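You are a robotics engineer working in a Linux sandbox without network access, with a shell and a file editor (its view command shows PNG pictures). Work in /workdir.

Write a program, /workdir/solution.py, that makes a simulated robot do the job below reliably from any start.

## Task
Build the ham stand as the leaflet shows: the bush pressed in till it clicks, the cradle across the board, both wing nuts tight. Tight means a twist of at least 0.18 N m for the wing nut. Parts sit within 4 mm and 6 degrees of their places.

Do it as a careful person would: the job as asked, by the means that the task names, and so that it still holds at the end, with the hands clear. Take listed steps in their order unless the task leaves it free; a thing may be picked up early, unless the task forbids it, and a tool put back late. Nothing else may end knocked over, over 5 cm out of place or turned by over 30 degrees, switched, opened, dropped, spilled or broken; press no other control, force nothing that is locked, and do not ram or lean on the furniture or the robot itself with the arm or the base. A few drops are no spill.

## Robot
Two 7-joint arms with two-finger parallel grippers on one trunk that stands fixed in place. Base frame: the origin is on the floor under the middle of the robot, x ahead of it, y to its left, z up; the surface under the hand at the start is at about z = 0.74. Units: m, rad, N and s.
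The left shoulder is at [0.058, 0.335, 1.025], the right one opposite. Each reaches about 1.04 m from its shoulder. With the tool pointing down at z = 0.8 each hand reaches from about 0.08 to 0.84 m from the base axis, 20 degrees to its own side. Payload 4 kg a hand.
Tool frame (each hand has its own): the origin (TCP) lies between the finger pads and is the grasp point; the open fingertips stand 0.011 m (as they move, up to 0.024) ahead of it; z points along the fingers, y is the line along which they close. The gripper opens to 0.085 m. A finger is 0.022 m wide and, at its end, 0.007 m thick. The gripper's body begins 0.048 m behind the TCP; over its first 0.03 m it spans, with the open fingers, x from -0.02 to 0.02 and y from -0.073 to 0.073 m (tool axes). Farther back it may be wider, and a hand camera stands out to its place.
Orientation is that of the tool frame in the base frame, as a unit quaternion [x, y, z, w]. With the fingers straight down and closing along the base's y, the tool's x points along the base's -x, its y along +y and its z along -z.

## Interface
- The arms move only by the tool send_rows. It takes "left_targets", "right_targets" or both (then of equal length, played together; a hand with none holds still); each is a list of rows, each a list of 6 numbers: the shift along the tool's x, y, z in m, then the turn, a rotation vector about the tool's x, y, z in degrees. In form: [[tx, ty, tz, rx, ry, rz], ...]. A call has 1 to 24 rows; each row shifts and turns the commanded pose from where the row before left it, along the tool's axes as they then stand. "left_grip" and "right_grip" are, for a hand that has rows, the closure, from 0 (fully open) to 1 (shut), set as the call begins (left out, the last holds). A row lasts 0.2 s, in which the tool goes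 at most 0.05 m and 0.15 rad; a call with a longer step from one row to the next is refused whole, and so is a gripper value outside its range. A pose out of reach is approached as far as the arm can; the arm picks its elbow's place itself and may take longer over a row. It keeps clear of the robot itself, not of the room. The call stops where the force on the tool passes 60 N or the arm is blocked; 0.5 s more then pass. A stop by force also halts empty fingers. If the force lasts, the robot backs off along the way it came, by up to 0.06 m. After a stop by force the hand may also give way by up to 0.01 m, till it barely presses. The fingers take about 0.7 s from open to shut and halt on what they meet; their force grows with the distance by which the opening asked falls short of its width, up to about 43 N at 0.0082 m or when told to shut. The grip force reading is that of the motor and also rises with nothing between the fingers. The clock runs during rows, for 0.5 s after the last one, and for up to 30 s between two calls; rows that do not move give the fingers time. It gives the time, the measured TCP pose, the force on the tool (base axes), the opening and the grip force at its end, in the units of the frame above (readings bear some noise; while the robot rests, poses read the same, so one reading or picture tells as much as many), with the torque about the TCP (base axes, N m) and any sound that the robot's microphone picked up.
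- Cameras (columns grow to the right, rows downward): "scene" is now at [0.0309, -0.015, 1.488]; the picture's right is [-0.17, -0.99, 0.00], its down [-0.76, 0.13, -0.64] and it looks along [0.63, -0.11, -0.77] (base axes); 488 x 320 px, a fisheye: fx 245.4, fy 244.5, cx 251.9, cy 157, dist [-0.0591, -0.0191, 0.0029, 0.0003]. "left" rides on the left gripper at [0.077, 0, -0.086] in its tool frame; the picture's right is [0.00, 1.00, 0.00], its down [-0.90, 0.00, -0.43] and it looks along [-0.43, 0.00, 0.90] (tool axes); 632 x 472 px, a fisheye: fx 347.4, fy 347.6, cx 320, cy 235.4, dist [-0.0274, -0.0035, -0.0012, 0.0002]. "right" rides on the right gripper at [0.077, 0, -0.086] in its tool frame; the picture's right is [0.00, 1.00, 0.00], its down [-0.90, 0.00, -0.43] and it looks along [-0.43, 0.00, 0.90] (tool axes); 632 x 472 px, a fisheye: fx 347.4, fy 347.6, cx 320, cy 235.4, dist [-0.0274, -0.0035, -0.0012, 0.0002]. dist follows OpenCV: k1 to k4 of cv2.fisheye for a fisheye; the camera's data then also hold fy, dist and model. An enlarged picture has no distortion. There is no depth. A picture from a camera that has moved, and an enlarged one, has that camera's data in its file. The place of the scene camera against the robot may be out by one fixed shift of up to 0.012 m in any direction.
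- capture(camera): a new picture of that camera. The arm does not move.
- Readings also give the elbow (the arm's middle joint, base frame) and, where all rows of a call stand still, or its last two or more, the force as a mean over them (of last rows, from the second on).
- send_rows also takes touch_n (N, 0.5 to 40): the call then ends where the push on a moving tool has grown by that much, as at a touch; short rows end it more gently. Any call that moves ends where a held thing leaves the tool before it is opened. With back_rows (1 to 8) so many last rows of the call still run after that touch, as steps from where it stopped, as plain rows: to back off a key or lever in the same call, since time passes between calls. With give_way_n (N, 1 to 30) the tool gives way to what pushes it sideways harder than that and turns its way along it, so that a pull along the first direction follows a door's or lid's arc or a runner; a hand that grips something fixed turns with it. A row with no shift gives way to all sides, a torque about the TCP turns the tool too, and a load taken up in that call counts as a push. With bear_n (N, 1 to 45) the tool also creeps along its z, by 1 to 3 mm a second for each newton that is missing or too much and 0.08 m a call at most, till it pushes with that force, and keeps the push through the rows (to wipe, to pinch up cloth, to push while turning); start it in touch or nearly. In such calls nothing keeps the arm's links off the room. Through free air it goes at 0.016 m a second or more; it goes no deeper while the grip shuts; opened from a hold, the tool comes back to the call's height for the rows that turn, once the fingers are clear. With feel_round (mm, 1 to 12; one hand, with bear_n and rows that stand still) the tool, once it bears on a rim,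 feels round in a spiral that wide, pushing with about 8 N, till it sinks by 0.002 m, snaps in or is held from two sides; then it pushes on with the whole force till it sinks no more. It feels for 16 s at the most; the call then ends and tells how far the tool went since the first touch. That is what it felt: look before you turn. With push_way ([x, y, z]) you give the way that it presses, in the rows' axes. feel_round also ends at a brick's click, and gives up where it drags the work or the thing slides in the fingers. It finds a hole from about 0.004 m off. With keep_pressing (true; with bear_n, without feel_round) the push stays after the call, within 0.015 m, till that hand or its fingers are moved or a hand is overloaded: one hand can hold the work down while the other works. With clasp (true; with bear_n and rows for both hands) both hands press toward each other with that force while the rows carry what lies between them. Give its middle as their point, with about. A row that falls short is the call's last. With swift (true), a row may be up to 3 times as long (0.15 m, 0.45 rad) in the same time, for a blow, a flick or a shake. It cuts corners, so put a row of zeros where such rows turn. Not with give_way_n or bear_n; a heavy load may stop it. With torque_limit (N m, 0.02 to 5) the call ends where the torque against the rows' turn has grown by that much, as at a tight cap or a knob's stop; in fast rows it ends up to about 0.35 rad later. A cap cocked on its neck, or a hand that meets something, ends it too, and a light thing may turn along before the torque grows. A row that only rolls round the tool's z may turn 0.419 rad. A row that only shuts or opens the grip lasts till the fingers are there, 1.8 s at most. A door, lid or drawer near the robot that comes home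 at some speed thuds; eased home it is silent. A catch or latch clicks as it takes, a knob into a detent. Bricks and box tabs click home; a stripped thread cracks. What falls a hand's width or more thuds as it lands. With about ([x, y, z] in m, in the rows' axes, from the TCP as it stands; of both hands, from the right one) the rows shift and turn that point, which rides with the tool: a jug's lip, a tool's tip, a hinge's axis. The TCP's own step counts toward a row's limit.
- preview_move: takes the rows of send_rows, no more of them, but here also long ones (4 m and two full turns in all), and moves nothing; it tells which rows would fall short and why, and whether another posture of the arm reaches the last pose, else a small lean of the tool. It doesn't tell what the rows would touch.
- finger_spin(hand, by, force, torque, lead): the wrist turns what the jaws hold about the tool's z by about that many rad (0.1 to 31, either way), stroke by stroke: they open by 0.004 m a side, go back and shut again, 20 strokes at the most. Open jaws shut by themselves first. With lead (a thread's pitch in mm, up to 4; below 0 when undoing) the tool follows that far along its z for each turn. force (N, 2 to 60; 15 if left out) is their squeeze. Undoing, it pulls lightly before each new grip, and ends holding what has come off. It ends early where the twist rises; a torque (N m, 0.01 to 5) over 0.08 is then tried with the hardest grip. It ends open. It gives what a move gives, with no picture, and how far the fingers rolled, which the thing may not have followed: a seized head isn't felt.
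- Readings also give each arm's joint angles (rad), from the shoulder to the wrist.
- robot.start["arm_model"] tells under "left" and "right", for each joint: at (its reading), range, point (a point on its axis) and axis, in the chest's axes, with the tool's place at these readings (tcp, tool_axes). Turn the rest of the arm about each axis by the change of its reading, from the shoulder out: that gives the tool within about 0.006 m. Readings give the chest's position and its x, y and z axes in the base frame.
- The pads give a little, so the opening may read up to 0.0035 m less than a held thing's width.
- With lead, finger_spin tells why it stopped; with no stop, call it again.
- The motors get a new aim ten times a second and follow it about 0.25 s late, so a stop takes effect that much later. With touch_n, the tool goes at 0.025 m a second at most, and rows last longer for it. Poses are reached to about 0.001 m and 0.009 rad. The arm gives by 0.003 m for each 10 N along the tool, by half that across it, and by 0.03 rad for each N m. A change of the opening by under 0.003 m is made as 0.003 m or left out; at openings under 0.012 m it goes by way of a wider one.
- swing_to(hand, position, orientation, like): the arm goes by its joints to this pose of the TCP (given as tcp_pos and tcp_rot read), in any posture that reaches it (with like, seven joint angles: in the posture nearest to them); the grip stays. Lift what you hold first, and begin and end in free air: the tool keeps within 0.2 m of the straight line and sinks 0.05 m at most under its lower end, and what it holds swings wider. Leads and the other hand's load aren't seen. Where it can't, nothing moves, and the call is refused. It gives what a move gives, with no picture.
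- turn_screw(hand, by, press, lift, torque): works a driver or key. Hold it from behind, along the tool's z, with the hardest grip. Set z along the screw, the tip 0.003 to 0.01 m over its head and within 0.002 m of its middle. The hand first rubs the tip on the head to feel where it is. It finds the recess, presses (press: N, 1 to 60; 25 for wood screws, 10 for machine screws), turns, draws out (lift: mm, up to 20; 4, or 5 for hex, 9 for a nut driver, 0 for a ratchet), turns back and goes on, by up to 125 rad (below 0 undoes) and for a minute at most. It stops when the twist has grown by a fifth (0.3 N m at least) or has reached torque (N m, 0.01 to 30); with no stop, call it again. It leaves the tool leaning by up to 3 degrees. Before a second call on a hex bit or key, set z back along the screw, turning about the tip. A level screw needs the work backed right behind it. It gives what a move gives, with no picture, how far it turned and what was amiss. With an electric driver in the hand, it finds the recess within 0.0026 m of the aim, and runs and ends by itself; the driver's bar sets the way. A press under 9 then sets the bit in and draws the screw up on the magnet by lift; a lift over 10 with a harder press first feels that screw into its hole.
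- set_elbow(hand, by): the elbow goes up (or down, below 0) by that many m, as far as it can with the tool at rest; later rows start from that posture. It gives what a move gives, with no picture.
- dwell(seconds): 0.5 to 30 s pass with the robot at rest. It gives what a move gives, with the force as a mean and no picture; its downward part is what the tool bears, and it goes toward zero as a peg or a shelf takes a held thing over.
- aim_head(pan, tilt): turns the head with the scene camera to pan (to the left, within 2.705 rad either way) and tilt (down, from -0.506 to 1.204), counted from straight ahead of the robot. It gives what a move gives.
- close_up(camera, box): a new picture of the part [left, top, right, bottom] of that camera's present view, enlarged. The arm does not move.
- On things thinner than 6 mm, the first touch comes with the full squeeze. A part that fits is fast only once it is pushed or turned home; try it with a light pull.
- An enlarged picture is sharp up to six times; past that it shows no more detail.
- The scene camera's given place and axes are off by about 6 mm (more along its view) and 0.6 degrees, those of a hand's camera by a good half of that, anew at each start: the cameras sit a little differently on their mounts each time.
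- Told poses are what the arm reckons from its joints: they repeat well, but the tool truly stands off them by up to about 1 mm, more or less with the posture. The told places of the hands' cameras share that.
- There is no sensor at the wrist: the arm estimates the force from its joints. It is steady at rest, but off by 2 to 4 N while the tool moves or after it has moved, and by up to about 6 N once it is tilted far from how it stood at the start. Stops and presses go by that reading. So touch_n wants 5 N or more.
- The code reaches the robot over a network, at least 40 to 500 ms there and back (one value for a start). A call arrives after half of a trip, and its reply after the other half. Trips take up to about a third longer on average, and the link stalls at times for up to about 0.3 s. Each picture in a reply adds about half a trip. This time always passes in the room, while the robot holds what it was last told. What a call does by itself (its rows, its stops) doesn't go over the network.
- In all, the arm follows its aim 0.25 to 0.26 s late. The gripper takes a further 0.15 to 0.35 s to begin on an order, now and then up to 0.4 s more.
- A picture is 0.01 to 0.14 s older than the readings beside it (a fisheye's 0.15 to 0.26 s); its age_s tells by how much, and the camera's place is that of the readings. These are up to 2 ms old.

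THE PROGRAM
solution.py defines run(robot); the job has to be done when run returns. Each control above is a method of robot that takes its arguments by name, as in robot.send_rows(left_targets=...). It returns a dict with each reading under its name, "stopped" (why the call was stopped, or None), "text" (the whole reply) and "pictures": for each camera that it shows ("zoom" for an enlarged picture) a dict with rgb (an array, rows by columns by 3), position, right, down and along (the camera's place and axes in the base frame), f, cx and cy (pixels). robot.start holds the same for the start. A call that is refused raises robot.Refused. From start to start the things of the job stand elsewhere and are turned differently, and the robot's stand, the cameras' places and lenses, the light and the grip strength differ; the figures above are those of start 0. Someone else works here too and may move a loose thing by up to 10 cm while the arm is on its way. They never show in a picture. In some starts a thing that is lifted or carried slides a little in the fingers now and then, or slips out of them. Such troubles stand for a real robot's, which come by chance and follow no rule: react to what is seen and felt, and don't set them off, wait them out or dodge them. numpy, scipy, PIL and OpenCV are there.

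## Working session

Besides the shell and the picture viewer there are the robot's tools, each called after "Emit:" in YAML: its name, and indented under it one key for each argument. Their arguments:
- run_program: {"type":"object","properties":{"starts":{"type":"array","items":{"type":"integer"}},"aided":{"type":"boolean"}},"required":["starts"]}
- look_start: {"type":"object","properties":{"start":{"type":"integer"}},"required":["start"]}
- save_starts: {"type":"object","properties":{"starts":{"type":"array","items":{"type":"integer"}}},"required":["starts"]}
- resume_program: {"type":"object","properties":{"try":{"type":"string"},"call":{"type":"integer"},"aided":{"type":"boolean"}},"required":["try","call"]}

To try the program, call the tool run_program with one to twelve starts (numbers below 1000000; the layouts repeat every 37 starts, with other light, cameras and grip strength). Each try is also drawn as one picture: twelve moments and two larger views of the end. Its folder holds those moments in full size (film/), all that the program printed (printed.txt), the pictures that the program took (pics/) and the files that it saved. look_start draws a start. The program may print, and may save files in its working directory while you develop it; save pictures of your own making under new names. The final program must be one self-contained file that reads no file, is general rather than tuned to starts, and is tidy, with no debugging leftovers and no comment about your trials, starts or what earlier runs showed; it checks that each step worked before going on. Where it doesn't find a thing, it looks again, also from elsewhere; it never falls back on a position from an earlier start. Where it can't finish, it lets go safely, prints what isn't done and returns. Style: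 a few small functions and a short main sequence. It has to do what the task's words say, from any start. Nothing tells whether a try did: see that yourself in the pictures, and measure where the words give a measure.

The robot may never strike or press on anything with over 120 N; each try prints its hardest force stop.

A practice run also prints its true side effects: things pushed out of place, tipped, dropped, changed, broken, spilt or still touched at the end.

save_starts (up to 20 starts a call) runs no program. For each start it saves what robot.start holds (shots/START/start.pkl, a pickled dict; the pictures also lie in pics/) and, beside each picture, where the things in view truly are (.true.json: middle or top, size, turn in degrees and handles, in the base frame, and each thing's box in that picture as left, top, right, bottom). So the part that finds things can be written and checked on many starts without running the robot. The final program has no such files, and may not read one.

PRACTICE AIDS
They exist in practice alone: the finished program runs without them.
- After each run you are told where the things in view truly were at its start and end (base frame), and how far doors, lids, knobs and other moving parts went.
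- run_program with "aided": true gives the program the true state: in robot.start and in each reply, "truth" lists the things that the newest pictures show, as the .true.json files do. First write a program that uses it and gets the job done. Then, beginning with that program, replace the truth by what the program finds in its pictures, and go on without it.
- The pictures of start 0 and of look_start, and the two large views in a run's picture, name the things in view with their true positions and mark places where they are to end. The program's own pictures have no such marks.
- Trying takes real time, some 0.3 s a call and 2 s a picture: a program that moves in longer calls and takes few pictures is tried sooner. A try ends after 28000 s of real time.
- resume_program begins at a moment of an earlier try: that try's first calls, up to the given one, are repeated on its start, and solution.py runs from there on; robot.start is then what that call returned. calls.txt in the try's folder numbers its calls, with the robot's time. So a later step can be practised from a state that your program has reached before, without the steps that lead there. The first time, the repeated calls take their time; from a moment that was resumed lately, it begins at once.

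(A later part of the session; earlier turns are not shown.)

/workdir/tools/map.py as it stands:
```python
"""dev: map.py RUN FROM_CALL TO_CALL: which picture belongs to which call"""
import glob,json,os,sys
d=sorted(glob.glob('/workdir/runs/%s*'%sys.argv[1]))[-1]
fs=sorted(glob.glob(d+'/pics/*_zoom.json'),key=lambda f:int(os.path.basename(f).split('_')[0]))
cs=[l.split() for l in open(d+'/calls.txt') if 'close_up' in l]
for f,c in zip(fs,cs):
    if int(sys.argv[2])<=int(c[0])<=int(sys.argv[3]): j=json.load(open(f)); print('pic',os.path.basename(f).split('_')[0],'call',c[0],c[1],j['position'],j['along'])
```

Emit:
run_program:
  starts: [35,36,97]

```text
start 35: the program ran to its end; ended at 3205 s after 1233 calls; force stops 0; side effects: none; picture: runs/078_start35/film.png
truly, at the start (base frame, m): ham stand board middle [0.625, 0.02, 0.753], turned -90.0 degrees; upright middle [0.565, 0.414, 0.752], turned -90.0 degrees; spacer sleeve middle [0.5, 0.266, 0.759], turned -90.0 degrees; upright middle [0.565, 0.328, 0.752], turned -90.0 degrees; spacer sleeve middle [0.63, 0.266, 0.759], turned -90.0 degrees; brace panel middle [0.572, -0.256, 0.758], turned 106.0 degrees; hoof saddle middle [0.692, -0.243, 0.757], turned -91.0 degrees; clamp bar middle [0.69, -0.311, 0.756], turned -91.0 degrees; hip cradle middle [0.689, -0.377, 0.783], turned -91.0 degrees; drip dish middle [0.569, -0.364, 0.754], turned -1.0 degrees; wing nut middle [0.48, -0.264, 0.751], turned -57.0 degrees; wing nut middle [0.469, -0.318, 0.751], turned 74.0 degrees; swivel bush middle [0.464, -0.389, 0.755], turned 52.0 degrees; green spares tray middle [0.605, -0.307, 0.751], turned -91.0 degrees; ham stand leaflet middle [0.874, 0.13, 0.873], turned -96.0 degrees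; green parts tray middle [0.57, 0.35, 0.746], turned -90.0 degrees
truly, at the end (base frame, m): ham stand board middle [0.723, 0.11, 0.753], turned -91.0 degrees; upright middle [0.767, 0.244, 0.867], turned -91.0 degrees; spacer sleeve middle [0.511, 0.303, 0.759], turned -80.0 degrees; upright middle [0.547, -0.022, 0.856], turned -119.0 degrees; spacer sleeve middle [0.639, 0.322, 0.759], turned -81.0 degrees; brace panel middle [0.476, 0.03, 0.769], turned 90.0 degrees; hoof saddle middle [0.692, -0.243, 0.757], turned -91.0 degrees; clamp bar middle [0.69, -0.311, 0.756], turned -91.0 degrees; hip cradle middle [0.721, -0.015, 0.797], turned -91.0 degrees; drip dish middle [0.724, 0.12, 0.771], turned -90.0 degrees; wing nut middle [0.481, -0.266, 0.751], turned -57.0 degrees; wing nut middle [0.469, -0.32, 0.751], turned 73.0 degrees; swivel bush middle [0.721, -0.015, 0.765], turned 58.0 degrees; green parts tray middle [0.566, 0.4, 0.746], turned -80.0 degrees; green spares tray middle [0.605, -0.307, 0.751], turned -92.0 degrees
Setback: something is in the way to the upright.
Setback: no hand gets at the upright.
Setback: no hand gets at the upright.
Setback: no hand gets at the upright.
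Setback: no hand gets at the upright.
Setback: the upright is not where it was.
Setback: the board is not where it was.
Setback: the upright was held up on its way down.
Setback: the upright was held up on its way down.
Setback: the upright was held up on its way down.
Setback: the upright was held up on its way down.
Setback: something is in the way to the upright.
Setback: the upright was held up on its way down.
Setback: the upright does not go in.
Not done: upright, brace, saddle, sleeve, sleeve, bar, wing nut, wing nut.

start 36: the program ran to its end; ended at 1973 s after 1001 calls; force stops 0; side effects: none; picture: runs/078_start36/film.png
truly, at the start (base frame, m): ham stand board middle [0.575, 0.07, 0.753], turned -90.0 degrees; upright middle [0.521, 0.457, 0.752], turned -90.0 degrees; spacer sleeve middle [0.458, 0.308, 0.759], turned -90.0 degrees; upright middle [0.522, 0.371, 0.752], turned -90.0 degrees; spacer sleeve middle [0.588, 0.309, 0.759], turned -90.0 degrees; brace panel middle [0.497, -0.232, 0.758], turned 120.0 degrees; hoof saddle middle [0.616, -0.209, 0.757], turned -87.0 degrees; clamp bar middle [0.619, -0.277, 0.756], turned -87.0 degrees; hip cradle middle [0.623, -0.343, 0.783], turned -87.0 degrees; drip dish middle [0.503, -0.339, 0.754], turned 3.0 degrees; wing nut middle [0.413, -0.218, 0.754], turned -87.0 degrees; wing nut middle [0.432, -0.278, 0.751], turned -50.0 degrees; swivel bush middle [0.424, -0.343, 0.755], turned -27.0 degrees; green spares tray middle [0.534, -0.28, 0.751], turned -87.0 degrees; green parts tray middle [0.527, 0.393, 0.746], turned -90.0 degrees; ham stand leaflet middle [0.879, 0.102, 0.873], turned -76.0 degrees
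truly, at the end (base frame, m): ham stand board middle [0.575, 0.07, 0.753], turned -90.0 degrees; upright middle [0.617, 0.205, 0.867], turned -91.0 degrees; spacer sleeve middle [0.62, 0.204, 0.948], turned 67.0 degrees; upright middle [0.533, 0.205, 0.867], turned 89.0 degrees; spacer sleeve middle [0.529, 0.205, 0.948], turned -113.0 degrees; brace panel middle [0.575, 0.205, 0.876], turned 91.0 degrees; hoof saddle middle [0.575, 0.205, 0.92], turned -90.0 degrees; clamp bar middle [0.575, 0.204, 0.967], turned -90.0 degrees; hip cradle middle [0.575, -0.055, 0.797], turned 90.0 degrees; drip dish middle [0.575, 0.08, 0.771], turned -90.0 degrees; wing nut middle [0.53, 0.205, 0.981], turned -50.0 degrees; wing nut middle [0.62, 0.205, 0.981], turned 138.0 degrees; swivel bush middle [0.575, -0.055, 0.765], turned -29.0 degrees; green parts tray middle [0.527, 0.393, 0.746], turned -90.0 degrees; green spares tray middle [0.534, -0.28, 0.751], turned -87.0 degrees
Setback: the cradle slipped.
Setback: the upright slipped.
The ham stand is built.

start 97: the program ran to its end; ended at 2524 s after 1144 calls; force stops 0; side effects: none; picture: runs/078_start97/film.png
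truly, at the start (base frame, m): ham stand board middle [0.625, 0.07, 0.753], turned -90.0 degrees; upright middle [0.557, 0.469, 0.752], turned -87.0 degrees; spacer sleeve middle [0.498, 0.318, 0.759], turned -87.0 degrees; upright middle [0.56, 0.383, 0.752], turned -87.0 degrees; spacer sleeve middle [0.628, 0.324, 0.759], turned -87.0 degrees; brace panel middle [0.564, -0.213, 0.758], turned 108.0 degrees; hoof saddle middle [0.684, -0.203, 0.757], turned -93.0 degrees; clamp bar middle [0.681, -0.271, 0.756], turned -93.0 degrees; hip cradle middle [0.677, -0.337, 0.783], turned -93.0 degrees; drip dish middle [0.558, -0.321, 0.754], turned -3.0 degrees; wing nut middle [0.502, -0.216, 0.751], turned -18.0 degrees; wing nut middle [0.478, -0.261, 0.754], turned -93.0 degrees; swivel bush middle [0.458, -0.341, 0.755], turned 121.0 degrees; green spares tray middle [0.596, -0.265, 0.751], turned -93.0 degrees; green parts tray middle [0.564, 0.405, 0.746], turned -87.0 degrees
truly, at the end (base frame, m): ham stand board middle [0.625, 0.07, 0.753], turned -90.0 degrees; upright middle [0.667, 0.205, 0.867], turned -91.0 degrees; spacer sleeve middle [0.67, 0.205, 0.948], turned 156.0 degrees; upright middle [0.583, 0.205, 0.867], turned 89.0 degrees; spacer sleeve middle [0.58, 0.204, 0.948], turned -176.0 degrees; brace panel middle [0.625, 0.205, 0.876], turned 90.0 degrees; hoof saddle middle [0.625, 0.205, 0.92], turned -89.0 degrees; clamp bar middle [0.625, 0.205, 0.967], turned -90.0 degrees; hip cradle middle [0.625, -0.055, 0.797], turned -90.0 degrees; drip dish middle [0.625, 0.08, 0.771], turned 90.0 degrees; wing nut middle [0.67, 0.205, 0.981], turned -41.0 degrees; wing nut middle [0.581, 0.205, 0.981], turned 168.0 degrees; swivel bush middle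 [0.625, -0.055, 0.765], turned 117.0 degrees; green parts tray middle [0.564, 0.405, 0.746], turned -87.0 degrees; green spares tray middle [0.596, -0.265, 0.751], turned -93.0 degrees
Setback: the sleeve slipped.
Setback: the fingers missed the sleeve.
Setback: the wing nut slipped.
Setback: something is in the way to the wing nut.
Setback: the wing nut is not where it was.
The ham stand is built.
```

```bash
cd /workdir
wc -l runs/078_start35/calls.txt; ls runs/078_start35/film; awk '{printf "%s:%s:%s ", $1, $2, substr($4,1,5)}' runs/078_start35/calls.txt | cut -c1-200; python3 tools/map.py 078_start35 180 700 | cut -c1-110
```

```text
1232 runs/078_start35/calls.txt
00_0s.png
01_56s.png
02_148s.png
03_249s.png
04_508s.png
05_815s.png
06_1119s.png
07_1538s.png
08_2115s.png
09_2489s.png
10_2790s.png
11_3205s.png
1:3.7:send_ 2:5.5:send_ 3:6.6:dwell 4:6.7:close 5:8.1:send_ 6:9.2:dwell 7:9.3:close 8:11.2:send_ 9:12.8:send_ 10:13.9:dwell 11:14.0:close 12:15.7:send_ 13:16.8:dwell 14:16.8:close 15:18.3:aim_h 16:18.
pic 225 call 192 339.3 [0.7652, -0.4206, 0.9416] [-0.4255, 0.0078, -0.905]
pic 228 call 195 341.8 [0.7679, -0.3363, 0.941] [-0.4252, 0.0126, -0.9051]
pic 236 call 202 352.2 [0.7026, -0.1054, 0.929] [-0.4308, 0.0008, -0.9025]
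pic 240 call 206 359.6 [0.6991, 0.1776, 0.9216] [0.0053, -0.9912, -0.1328]
pic 243 call 209 362.6 [0.5499, 0.1767, 0.9209] [-0.0011, -0.9915, -0.1302]
pic 253 call 218 374.0 [0.5479, 0.1775, 0.92] [-0.0, -0.9926, -0.1215]
pic 256 call 221 377.0 [0.7011, 0.1768, 0.9214] [0.0009, -0.9915, -0.1297]
pic 263 call 227 391.2 [0.6257, 0.3777, 0.913] [-0.4315, 0.0018, -0.9021]
pic 266 call 230 393.6 [0.625, 0.4544, 0.9133] [-0.4314, 0.0021, -0.9022]
pic 275 call 238 413.5 [0.6194, 0.2101, 0.8973] [-0.317, 0.8694, -0.3788]
pic 278 call 241 416.2 [0.7238, 0.253, 0.897] [-0.3156, 0.8688, -0.3815]
pic 281 call 244 429.6 [0.5633, 0.4149, 1.0699] [-0.0044, 0.2172, -0.9761]
pic 284 call 246 448.6 [0.5633, 0.4149, 1.07] [-0.0043, 0.2173, -0.9761]
pic 287 call 249 453.9 [0.4811, 0.4145, 1.0801] [0.0018, 0.2169, -0.9762]
pic 299 call 260 506.3 [0.6276, 0.2056, 0.8975] [-0.317, 0.8694, -0.3791]
pic 303 call 263 509.1 [0.7095, 0.2545, 0.9223] [-0.3169, 0.8693, -0.3792]
pic 306 call 266 522.0 [0.5717, 0.4106, 1.0701] [-0.0417, 0.2145, -0.9758]
pic 309 call 268 541.0 [0.5717, 0.4106, 1.0701] [-0.0418, 0.2145, -0.9758]
pic 312 call 271 546.1 [0.4901, 0.3963, 1.0796] [-0.0345, 0.2143, -0.9761]
pic 324 call 282 588.4 [0.6207, 0.6754, 0.919] [0.3219, -0.8865, -0.3324]
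pic 327 call 285 591.5 [0.4785, 0.6238, 0.9194] [0.322, -0.8865, -0.3322]
pic 330 call 288 602.0 [0.5899, 0.4095, 1.0701] [-0.2139, -0.0389, -0.9761]
pic 333 call 290 621.7 [0.5899, 0.4095, 1.0701] [-0.2139, -0.0389, -0.9761]
pic 336 call 293 626.9 [0.6037, 0.3301, 1.0798] [-0.2136, -0.0388, -0.9761]
pic 338 call 295 634.0 [0.6037, 0.3301, 1.0798] [-0.2137, -0.0387, -0.9761]
pic 341 call 298 640.9 [0.5756, 0.4897, 1.0808] [-0.2126, -0.0399, -0.9764]
pic 343 call 300 649.7 [0.5756, 0.4897, 1.0808] [-0.2127, -0.0399, -0.9763]
pic 347 call 303 655.9 [0.6037, 0.3291, 1.0793] [-0.2137, -0.0301, -0.9764]
pic 350 call 306 666.6 [0.6448, 0.4197, 1.0701] [-0.2157, -0.0394, -0.9757]
pic 352 call 308 686.6 [0.6448, 0.4197, 1.07] [-0.2158, -0.0394, -0.9756]
pic 356 call 311 691.8 [0.6584, 0.3412, 1.0801] [-0.2144, -0.0397, -0.976]
pic 358 call 313 698.7 [0.6584, 0.3412, 1.08] [-0.2145, -0.0397, -0.9759]
pic 361 call 316 704.9 [0.6313, 0.4991, 1.0804] [-0.2146, -0.0356, -0.976]
pic 363 call 318 712.0 [0.6313, 0.4991, 1.0803] [-0.2147, -0.0357, -0.976]
pic 366 call 321 718.2 [0.6581, 0.3412, 1.0802] [-0.2146, -0.0355, -0.976]
pic 370 call 324 733.0 [0.4747, 0.4197, 1.0703] [0.0002, -0.216, -0.9764]
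pic 372 call 326 752.5 [0.4747, 0.4197, 1.0703] [0.0003, -0.216, -0.9764]
pic 375 call 329 757.9 [0.5645, 0.4204, 1.0803] [0.0007, -0.2158, -0.9764]
pic 386 call 339 787.8 [0.6946, 0.2133, 0.9647] [-0.0031, 0.5379, -0.843]
pic 389 call 342 790.9 [0.5573, 0.2078, 0.9653] [-0.0035, 0.538, -0.843]
pic 402 call 354 830.1 [0.5768, 0.1905, 0.8521] [-0.0083, 0.9832, -0.1827]
pic 405 call 357 832.7 [0.6649, 0.1736, 0.8799] [0.0017, 0.983, -0.1835]
pic 411 call 363 856.1 [0.65, 0.3702, 0.9142] [-0.4297, -0.0268, -0.9026]
pic 415 call 366 858.5 [0.6464, 0.4471, 0.9145] [-0.4296, -0.0266, -0.9026]
pic 428 call 378 889.7 [0.569, 0.155, 0.9658] [0.9011, 0.0035, -0.4337]
pic 432 call 382 897.4 [0.5913, -0.0998, 0.9657] [0.006, 0.9429, -0.333]
pic 435 call 385 900.5 [0.7415, -0.0996, 0.967] [0.0034, 0.942, -0.3357]
pic 448 call 397 918.0 [0.7315, -0.0994, 0.9659] [-0.0051, 0.942, -0.3357]
pic 451 call 400 921.0 [0.6018, -0.1001, 0.9652] [0.0018, 0.9441, -0.3296]
pic 459 call 408 942.5 [0.6608, 0.2954, 0.8888] [-0.6481, -0.0067, -0.7615]
pic 462 call 411 945.0 [0.6607, 0.3656, 0.888] [-0.6508, -0.0033, -0.7593]
pic 472 call 420 978.4 [0.5138, 0.1676, 0.9746] [-0.3814, -0.6556, -0.6517]
pic 483 call 431 999.7 [0.5604, 0.0029, 1.0091] [-0.5598, 0.328, -0.7609]
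pic 486 call 434 1002.1 [0.6006, 0.072, 1.01] [-0.5595, 0.3281, -0.7611]
pic 496 call 443 1018.4 [0.5809, 0.0432, 1.0008] [0.0019, 0.6434, -0.7655]
pic 501 call 448 1032.8 [0.3952, 0.1166, 1.0364] [0.4282, 0.3721, -0.8235]
pic 504 call 451 1035.2 [0.4047, 0.049, 1.0004] [0.4282, 0.373, -0.8232]
pic 516 call 463 1053.0 [0.3979, 0.1005, 1.0298] [0.4283, 0.3722, -0.8235]
pic 519 call 466 1055.3 [0.4048, 0.0495, 1.0] [0.4279, 0.3728, -0.8234]
pic 527 call 473 1075.1 [0.6927, -0.2997, 0.8839] [-0.6523, 0.0178, -0.7578]
pic 530 call 476 1077.5 [0.6952, -0.2158, 0.8848] [-0.6464, 0.0177, -0.7627]
pic 539 call 485 1097.8 [0.4744, 0.0307, 0.9131] [0.0011, 0.7593, -0.6508]
pic 552 call 497 1120.0 [0.552, 0.0513, 0.9536] [-0.4309, 0.0076, -0.9024]
pic 555 call 500 1122.3 [0.5516, 0.0999, 0.9436] [-0.4312, 0.0018, -0.9023]
pic 563 call 508 1135.9 [0.7008, 0.1543, 1.1474] [-0.433, -0.0017, -0.9015]
pic 567 call 512 1144.0 [0.6856, -0.0433, 1.1128] [-0.0, 0.6731, -0.7396]
pic 570 call 515 1147.6 [0.5664, -0.0441, 1.1123] [0.0012, 0.6805, -0.7328]
pic 574 call 519 1153.7 [0.6998, -0.1273, 1.0783] [-0.0024, 0.8408, -0.5415]
pic 577 call 522 1157.2 [0.5505, -0.1292, 1.0767] [0.0019, 0.844, -0.5364]
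pic 580 call 525 1160.2 [0.7011, 0.1543, 1.147] [-0.4329, -0.0017, -0.9015]
pic 594 call 538 1188.9 [0.6575, 0.3611, 1.0582] [0.3167, -0.8698, -0.3785]
pic 597 call 541 1191.7 [0.5447, 0.3189, 1.06] [0.3154, -0.8669, -0.3859]
pic 602 call 546 1207.8 [0.5383, -0.034, 1.0214] [0.3354, 0.9235, -0.186]
pic 605 call 549 1211.2 [0.6488, -0.0732, 1.0222] [0.3361, 0.9245, -0.1797]
pic 610 call 554 1222.5 [0.6677, 0.1552, 1.0705] [-0.0432, -0.2132, -0.976]
pic 613 call 556 1242.9 [0.6677, 0.1552, 1.0704] [-0.0433, -0.2132, -0.976]
pic 616 call 559 1247.4 [0.6279, 0.1615, 1.0797] [-0.0357, -0.2118, -0.9767]
pic 618 call 561 1252.9 [0.6279, 0.1615, 1.0798] [-0.0356, -0.2119, -0.9767]
pic 620 call 563 1256.4 [0.6279, 0.1615, 1.0798] [-0.0356, -0.2119, -0.9766]
pic 625 call 568 1268.1 [0.5831, 0.2309, 1.064] [-0.0058, 0.0071, -1.0]
pic 627 call 570 1292.3 [0.5831, 0.2309, 1.064] [-0.0058, 0.0071, -1.0]
pic 629 call 572 1298.6 [0.5831, 0.2309, 1.064] [-0.0058, 0.0071, -1.0]
pic 631 call 574 1304.8 [0.5831, 0.2309, 1.064] [-0.0058, 0.0071, -1.0]
pic 636 call 578 1313.5 [0.6441, 0.0197, 1.0705] [-0.201, 0.0742, -0.9767]
pic 638 call 580 1334.6 [0.6441, 0.0197, 1.0704] [-0.2011, 0.0743, -0.9767]
pic 640 call 582 1337.5 [0.6441, 0.0197, 1.0704] [-0.2011, 0.0743, -0.9767]
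pic 642 call 584 1340.0 [0.6441, 0.0197, 1.0704] [-0.2011, 0.0743, -0.9767]
pic 645 call 587 1345.5 [0.8135, 0.2121, 1.0705] [-0.2215, -0.001, -0.9752]
pic 647 call 589 1367.1 [0.8136, 0.2126, 1.0707] [-0.2202, -0.0011, -0.9755]
pic 649 call 591 1373.5 [0.8136, 0.2127, 1.0705] [-0.2201, -0.0011, -0.9755]
pic 652 call 593 1380.2 [0.8136, 0.2129, 1.0705] [-0.2201, -0.001, -0.9755]
pic 655 call 596 1391.5 [0.6946, -0.0015, 1.0437] [0.1947, 0.0378, -0.9802]
pic 657 call 598 1416.5 [0.6946, -0.0014, 1.0437] [0.1947, 0.0378, -0.9802]
pic 659 call 600 1422.6 [0.6946, -0.0014, 1.0437] [0.1947, 0.0378, -0.9802]
pic 661 call 602 1428.3 [0.6946, -0.0014, 1.0437] [0.1947, 0.0378, -0.9802]
pic 664 call 605 1438.5 [0.4744, 0.2202, 1.0694] [-0.1373, -0.1693, -0.9759]
pic 668 call 608 1462.1 [0.4738, 0.019, 1.0703] [-0.2056, -0.0758, -0.9757]
pic 671 call 611 1487.9 [0.645, 0.4188, 1.0703] [0.0351, -0.2128, -0.9764]
pic 673 call 613 1508.8 [0.645, 0.4188, 1.0703] [0.035, -0.2128, -0.9764]
pic 676 call 616 1516.4 [0.7137, 0.4341, 1.0806] [0.0409, -0.2136, -0.9761]
pic 678 call 618 1530.0 [0.7137, 0.4341, 1.0806] [0.0409, -0.2136, -0.9761]
pic 682 call 621 1539.1 [0.5656, 0.4071, 1.0804] [0.0407, -0.2137, -0.9761]
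pic 684 call 623 1553.1 [0.5656, 0.4071, 1.0804] [0.0407, -0.2136, -0.9761]
pic 687 call 626 1566.1 [0.8145, 0.4201, 1.0698] [-0.2019, -0.0764, -0.9764]
pic 689 call 628 1586.8 [0.8145, 0.4201, 1.0699] [-0.2018, -0.0763, -0.9764]
pic 692 call 631 1594.1 [0.8395, 0.3428, 1.0798] [-0.2074, -0.0727, -0.9755]
pic 694 call 633 1604.9 [0.8396, 0.3429, 1.0798] [-0.2075, -0.0726, -0.9755]
pic 696 call 635 1610.7 [0.8396, 0.3429, 1.0798] [-0.2075, -0.0726, -0.9755]
pic 700 call 638 1621.4 [0.4758, 0.4198, 1.0702] [-0.0036, -0.2169, -0.9762]
pic 704 call 642 1651.9 [0.6239, -0.2389, 1.0643] [0.0, -0.0121, -0.9999]
pic 706 call 644 1672.1 [0.6239, -0.2389, 1.0642] [-0.0001, -0.0121, -0.9999]
pic 708 call 646 1677.8 [0.6239, -0.2389, 1.0642] [-0.0001, -0.0121, -0.9999]
pic 711 call 649 1684.9 [0.6943, -0.2664, 1.0734] [-0.0068, -0.0058, -1.0]
pic 713 call 651 1696.8 [0.6943, -0.2664, 1.0733] [-0.007, -0.0059, -1.0]
pic 717 call 654 1706.1 [0.7613, -0.2117, 1.0636] [-0.0082, -0.009, -0.9999]
pic 719 call 656 1727.5 [0.7613, -0.2117, 1.0637] [-0.0082, -0.009, -0.9999]
pic 721 call 658 1733.4 [0.7613, -0.2117, 1.0637] [-0.0082, -0.009, -0.9999]
pic 723 call 660 1739.6 [0.7613, -0.2117, 1.0637] [-0.0082, -0.009, -0.9999]
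pic 727 call 664 1755.1 [0.4751, -0.1808, 1.0705] [-0.14, 0.1684, -0.9757]
pic 731 call 668 1780.8 [0.6437, 0.6196, 1.0712] [0.0031, -0.2129, -0.9771]
pic 734 call 670 1799.2 [0.6437, 0.6196, 1.0714] [0.0032, -0.2129, -0.9771]
pic 736 call 672 1804.3 [0.6437, 0.6196, 1.0714] [0.0032, -0.2129, -0.9771]
pic 739 call 675 1810.7 [0.7056, 0.6164, 1.0797] [-0.0033, -0.2132, -0.977]
pic 741 call 677 1819.6 [0.7056, 0.6164, 1.0796] [-0.0035, -0.2133, -0.977]
pic 744 call 680 1830.7 [0.7533, 0.6088, 1.0636] [-0.0094, -0.0023, -1.0]
pic 746 call 682 1850.8 [0.7533, 0.6088, 1.0637] [-0.0093, -0.0022, -1.0]
pic 749 call 685 1857.7 [0.767, 0.5278, 1.0731] [-0.0092, -0.0018, -1.0]
pic 751 call 687 1867.5 [0.767, 0.5278, 1.0731] [-0.0092, -0.0018, -1.0]
pic 753 call 689 1873.3 [0.767, 0.5279, 1.0731] [-0.0092, -0.0018, -1.0]
pic 756 call 692 1883.5 [0.4743, 0.6201, 1.0702] [-0.2118, 0.0352, -0.9767]
pic 759 call 694 1901.2 [0.4743, 0.6201, 1.0701] [-0.2118, 0.0352, -0.9767]
pic 761 call 696 1906.3 [0.4743, 0.6201, 1.0701] [-0.2118, 0.0352, -0.9767]
pic 765 call 700 1916.3 [0.6442, -0.3801, 1.0701] [-0.1873, 0.1066, -0.9765]
```

View /workdir/runs/078_start35/film.png

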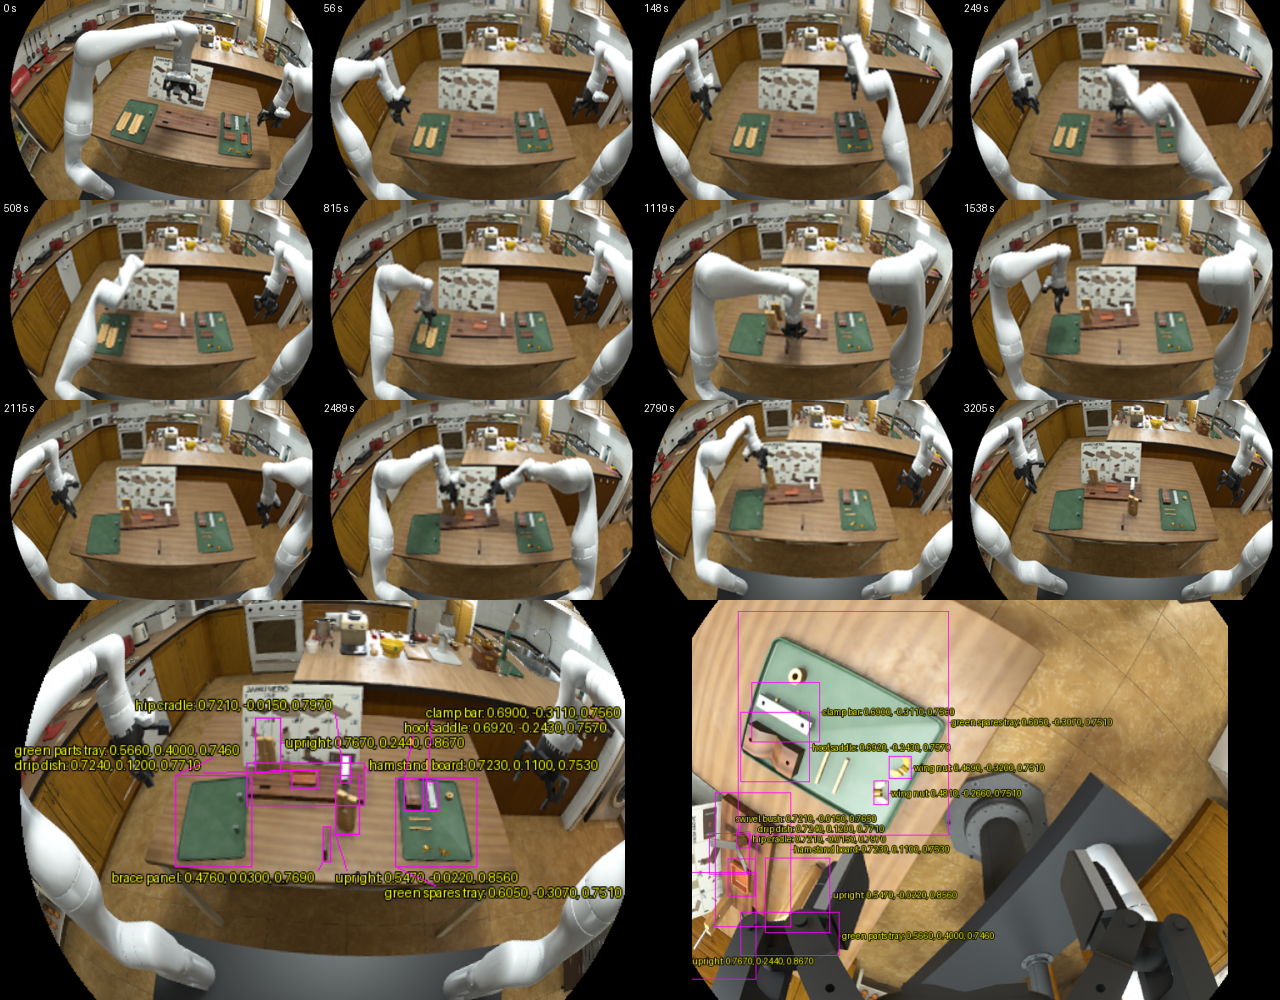

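```bash
cd /workdir; ls; wc -l src/*.py; cat src/i_survey.py src/j_main.py src/z_run.py
```

```text
__pycache__
exp
final_037.py
final_042.py
final_050.py
final_054.py
final_061.py
final_078.py
pics
runs
shots
solution.py
src
src_bak32
src_bak34
src_bak39
src_bak43
src_bak54
src_bak77
src_v1
src_v2
start0
tools
view
   217 src/a_geom.py
   182 src/b_parts.py
   270 src/c_fit.py
    85 src/d_arm.py
   407 src/e_hand.py
   118 src/f_plan.py
    57 src/g_bench.py
   449 src/h_skills.py
   192 src/i_survey.py
    92 src/j_main.py
     7 src/z_run.py
  2076 total


# ---------------------------------------------------------------- finding things

def head_view(robot, points):
    """The scene camera's enlarged picture round some points."""
    lens = robot.capture(camera="scene")["pictures"]["scene"]
    eye = camera_pose(lens)
    return View(close_up(robot, "scene", lens, carry(inv(eye), points), 300, 0), eye)


def find_big(robot, kind, places):
    """Looks for a big thing with the scene camera, at one place after another; gives its pose or None."""
    for x, y in places:
        centre = np.array([x, y, TABLE])
        robot.aim_head(pan=float(np.arctan2(y, x) / 2), tilt=0.7 if kind is LEAFLET else 0.85)
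        view = head_view(robot, np.vstack([square(centre, 0.3), centre + UP * (0.35 if kind is LEAFLET else 0)]))
        worth, T = spy(Chart(view, centre, 0.2 + kind.solid.size / 2, 3 * MM), kind, kind.lays(4), 6, 8)[0]
        trace("big", [view], kind.solid, T, worth, T)
        if worth > 0.5:
            ray = carry(T, kind.solid.middle) - spot(view.pose)
            return shift(*ray / ray[2] * (kind.rests[0][2, 3] + TABLE - T[2, 3])) @ levelled(T, STANDING)
    return None


def spot_board(bench):
    """Finds roughly where the board is with the scene camera."""
    known = bench.board.pose
    pose = find_big(bench.robot, BOARD, [(0.65, 0.07), (0.65, -0.15), (0.65, 0.25), (0.5, 0), (0.8, 0)])
    if pose is None:
        raise Trouble("the board is not to be seen")
    if known is None or norm(spot(pose) - spot(known)) > 30 * MM or swivel(pose, known) > 4:
        bench.shift_board(pose)


def measure_board(bench):
    """Measures the board from above with a hand's camera; gives by how much that mends its place."""
    board, rough = bench.board, spot(bench.board.pose)
    hand = vantage(bench, bench.hands, square(rough, 0.08), FROM_ABOVE)
    if hand:
        bench.shift_board(refit_flat(board, hand.view(board.points, bench.relief(hand).blockers, widest=460)))
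    return spot(board.pose) - rough


def find_furniture(bench):
    """Finds the board, the trays at its ends and the leaflet behind it."""
    spot_board(bench)
    x, y = spot(bench.board.pose)[:2]
    for tray, side in zip(bench.trays, (0.33, -0.33)):
        tray.pose = find_big(bench.robot, TRAY, [(x - 0.05, y + side), (x - 0.05, y + 1.4 * side)])
    bench.leaflet.pose = find_big(bench.robot, LEAFLET, [(x + 0.25, y + side) for side in (0, 0.2, -0.2)])
    mend = shift(*measure_board(bench))
    for thing in [*bench.trays, bench.leaflet]:
        thing.pose = None if thing.pose is None else mend @ thing.pose


def refit_flat(thing, view):
    """Betters the pose of the board or a tray from a wide view."""
    T, match, _ = fit([view], thing.kind.solid, thing.pose, freedom((14, 14, 0.01), (0.002, 0.002, 2)), 8)
    trace("flat", [view], thing.kind.solid, T, match, thing.pose)
    return T if match > SEEN else thing.pose


def confirm(bench, hand, kind, guess):
    """Makes sure of a sighting in a closer picture and in one from aside; gives the pose or None."""
    points, relief = carry(guess, kind.solid.points), bench.relief(hand)
    views = [hand.view(points, relief.blockers)]
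    T, match, _ = identify(views, kind, guess, relief)
    trace("cand", kind.name, match, views[0].tint(kind, T), carry(T, kind.solid.middle) / MM)
    if match < SURE or views[0].tint(kind, T) < 0.4:
        return None
    views = look(hand, points, relief, views)
    T, match, _ = identify(views, kind, T, relief)
    over_ground, over_things = hover(kind, T, relief)
    trace("ground", match, over_ground / MM, over_things / MM, buried(bench, kind, T), weakest(views, kind.solid, T))
    borne = over_ground > -5 * MM and over_things < 15 * MM and not buried(bench, kind, T)
    return T if borne and credible(bench, kind, T, match, views) else None


def credible(bench, kind, T, match, views):
    """Whether a sighting matches well enough, in all directions; it takes more where the hands have come to nothing."""
    misses = sum(norm(carry(T, kind.solid.middle) - void) < 8 * MM for void in bench.voids)
    return match > SURE + 0.1 * min(misses, 2) and weakest(views, kind.solid, T) > (0.7 if kind is BRACE else 0.4)


def buried(bench, kind, T):
    """Whether a pose would put a part well into the wood of the board, or under the leaflet."""
    points = carry(raised(T, 3 * MM), kind.solid.points)
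    in_wood = BOARD.solid.holds(carry(inv(bench.board.pose), points) + square(np.zeros(3), 3 * MM)[:, None]).all(0).any()
    return in_wood or np.mean(points[:, 2] + 3 * MM < Relief([bench.leaflet]).height(points)) > 0.2


def survey(bench, hand, centre, wanted):
    """Looks for the wanted things round a place, the big ones first. One that was lost may lie on others."""
    view = hand.view(square(centre, 0.2), widest=420)
    for tray in bench.trays:
        if tray.pose is not None and norm(spot(tray.pose) - centre) < 0.05:
            tray.pose = refit_flat(tray, view)
    chart = Chart(view, centre, 0.27, 1.2 * MM)
    for kind in sorted({thing.kind for thing in wanted}, key=lambda kind: -kind.solid.size):
        lays = [raised(poses, height * MM) for poses in kind.lays(np.clip(0.4 / kind.solid.size, 3, 15))
                for height in (6, 27)[:1 + bench.stocked]]
        doubts = 0
        for worth, guess in spy(chart, kind, lays, 6, 3, rivals(bench, kind)):
            missing = [thing for thing in wanted if thing.kind is kind and thing.pose is None]
            trace("worth", kind.name, worth, spot(guess) / MM) if missing and (worth > 0.4 or not doubts) else None
            if not missing or worth < 0.5 or doubts == 3:
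                break
            taken = view.sample(view.cover(rivals(bench, kind)), view.pixels(kind.top(guess))[None])
            if taken.mean() < 0.4 and hover(kind, guess, bench.relief(hand))[0] > -12 * MM:
                missing[0].pose = confirm(bench, hand, kind, guess)
                doubts += missing[0].pose is None


def rivals(bench, kind):
    """The shapes of the known things that a sighting of this kind must not be on."""
    return [shape for thing in bench.parts + [bench.holder] for shape in thing.shapes
            if thing.kind is kind or thing.seated or not bench.stocked]


def find_parts(bench, wanted, places):
    """Looks for things at some places, and then all over the table, the nearest places first."""
    middle = spot(bench.board.pose)
    grid = [middle + [x, y, 0] for x, y in product((-0.15, 0.02, 0.19), np.arange(-0.6, 0.7, 0.2))]
    grid.sort(key=lambda point: min(norm(point - place) for place in places[-1:]))
    for place in places + grid:
        if all(thing.pose is not None for thing in wanted if thing.seat is not None):
            return
        centre = np.r_[place[:2], TABLE]
        hand = vantage(bench, bench.hands, square(centre + 30 * MM * UP, 0.08), FROM_ABOVE)
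        if hand:
            survey(bench, hand, centre, [thing for thing in wanted if thing.pose is None])


def side_views(bench, points):
    hand = vantage(bench, bench.hands, points, FROM_ASIDE)
    return look(hand, points, bench.relief(hand)) if hand else []


def note_place(bench, thing, T, views):
    """Notes where some views show a part, and whether that is in its seat."""
    thing.pose = T
    near = norm(thing.middle - carry(bench.board.pose @ thing.seat, thing.kind.solid.middle)) < 12 * MM
    thing.seated = near and sits(thing.kind, T, find_seat(bench, thing, views))


def fit_to_seat(views, kind, seat):
    """Fits a part that is in a seat, or has stuck on its way down into it."""
    tie = freedom(3, (1.5, 1.5, 50 if kind in (CRADLE, NUT) else 1.5))
    return best_fit(views, kind.solid, [raised(seat, height) for height in np.arange(0, kind.depth, 10 * MM)], tie)


def look_in_seat(bench, thing):
    """Looks whether a lost part has fallen into its seat, keeping clear of it as if it had."""
    kind, seat = thing.kind, bench.board.pose @ thing.seat
    thing.pose = seat
    try:
        views = side_views(bench, np.vstack([thing.points, thing.points + kind.depth / 2 * UP]))
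    finally:
        thing.pose = None
    found = views and fit_to_seat(views, kind, seat)
    trace("inseat", views, kind.solid, *found[:2], seat) if found else None
    if found and found.match > (SEEN if kind is NUT else 0.75):
        note_place(bench, thing, found.pose, views)


def find_again(bench, thing):
    """Looks anew at a thing that is in doubt, and searches for it if it has gone."""
    if thing is bench.board:
        stand_clear(bench)
        spot_board(bench)
        return measure_board(bench)
    middle, views = thing.middle, side_views(bench, thing.points)
    found = views and identify(views, thing.kind, thing.pose, bench.relief(thing, *bench.hands))
    if found and credible(bench, thing.kind, found.pose, found.match, views):
        return note_place(bench, thing, found.pose, views)
    thing.pose, thing.seated = None, False
    thing.kind.admit_odd_rests()
    if norm((middle - spot(bench.board.pose @ thing.seat))[:2]) < 40 * MM:
        look_in_seat(bench, thing)
    find_parts(bench, [thing], [middle])


def search_all(bench, thing):
    """Searches for a lost part in its seat and all over the table."""
    bench.voids.clear()
    thing.kind.admit_odd_rests()
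    look_in_seat(bench, thing)
    find_parts(bench, [thing], [spot(bench.board.pose)])
    if thing.pose is None:
        bench.mishaps += 2
        raise Trouble(f"the {thing.kind.name} is not to be seen")


# ---------------------------------------------------------------- the job

def take_stock(bench):
    """Tunes the hands' cameras and finds everything on the table."""
    for hand in bench.hands:
        hand.park(bench.relief(hand))
        hand.calibrate()
    find_furniture(bench)
    find_parts(bench, bench.parts + [bench.holder], [spot(tray.pose) for tray in bench.trays if tray.pose is not None])
    for part in (part for part in bench.parts if part.pose is not None):
        if part.kind is CRADLE and part.pose[2, 2] > 0.9 and bench.holder.pose is None:
            bench.holder.pose = part.pose @ shift(z=-2 * MM)
        if part.kind in BATTENS and hover(part.kind, part.pose, bench.relief(part, *bench.hands))[0] > 4 * MM:
            bench.battens[part.kind].pose = shift(*part.middle[:2], TRAY_FLOOR) @ turn("z", heading(part.pose[:3, 0]))
    bench.stocked = True


def advance(bench, part):
    """Does the next thing that a part needs."""
    if part.pose is None:
        return search_all(bench, part)
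    if part.seated:
        return (press_home if part.kind is BUSH else screw_down)(bench, part)
    move = next_move(bench, part)
    if not move:
        if bench.mishaps:
            bench.voids.append(part.middle)
            sweep_out(bench, part)
        raise Trouble(f"no hand gets at the {part.kind.name}", part)
    if pick(bench, move):
        (seat_part if move.seats else set_down)(bench, move.hand, move.goal)
        move.thing.shunned.clear()


def let_go(bench):
    """Empties the hands and takes them up from the things."""
    for hand in bench.hands:
        thing, hand.load = hand.load, None
        if thing:
            bench.doubt(thing)
            hand.open(0)
            hand.load = thing if hand.width > EMPTY else None
        if hand.load:
            put_aside(bench, hand)
        if bench.relief(hand).room(hand.pose[None], hand.hull(), 10)[0] < 10 * MM:
            hand.glide(backed(hand.pose, STANDOFF), pace=15 * MM, touch_n=12)


def stand_clear(bench):
    """Empties the hands and takes them aside; one may have to wait for the other."""
    let_go(bench)
    with suppress(Trouble):
        bench.make_way(bench.hands[1])
    for hand in bench.hands:
        bench.make_way(hand)


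def next_step(bench):
    """Clears up after a mishap, or else goes on with the first part that is not done."""
    (stand_clear if bench.mishaps % 3 == 2 else let_go)(bench)
    if not bench.stocked:
        take_stock(bench)
    elif bench.doubts:
        find_again(bench, bench.doubts.pop(0))
    else:
        part = bench.undone[0]
        advance(bench, part)
        bench.mishaps *= not part.done
        if not bench.undone:
            bench.doubt(*(part for part in bench.parts if part.kind in (DISH, CRADLE)))


def attempt(step, bench):
    """Runs a step and gives whether it went well; notes the things that a mishap in it leaves in doubt."""
    try:
        step(bench)
        return True
    except Exception as trouble:
        print(f"Setback: {trouble}.")
        trace("TROUBLE", trouble)
        bench.doubt(*getattr(trouble, "doubts", ()))
        bench.mishaps += 1
        return False


def build(bench):
    for _ in range(120):
        if (bench.undone or bench.doubts) and bench.mishaps < 12:
            attempt(next_step, bench)
    any(attempt(stand_clear, bench) for _ in range(3))


def run(robot):
    bench = Bench(robot)
    build(bench)
    undone = ", ".join(part.kind.name for part in bench.undone)
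    print(f"Not done: {undone}." if undone else "The ham stand is built.")
```

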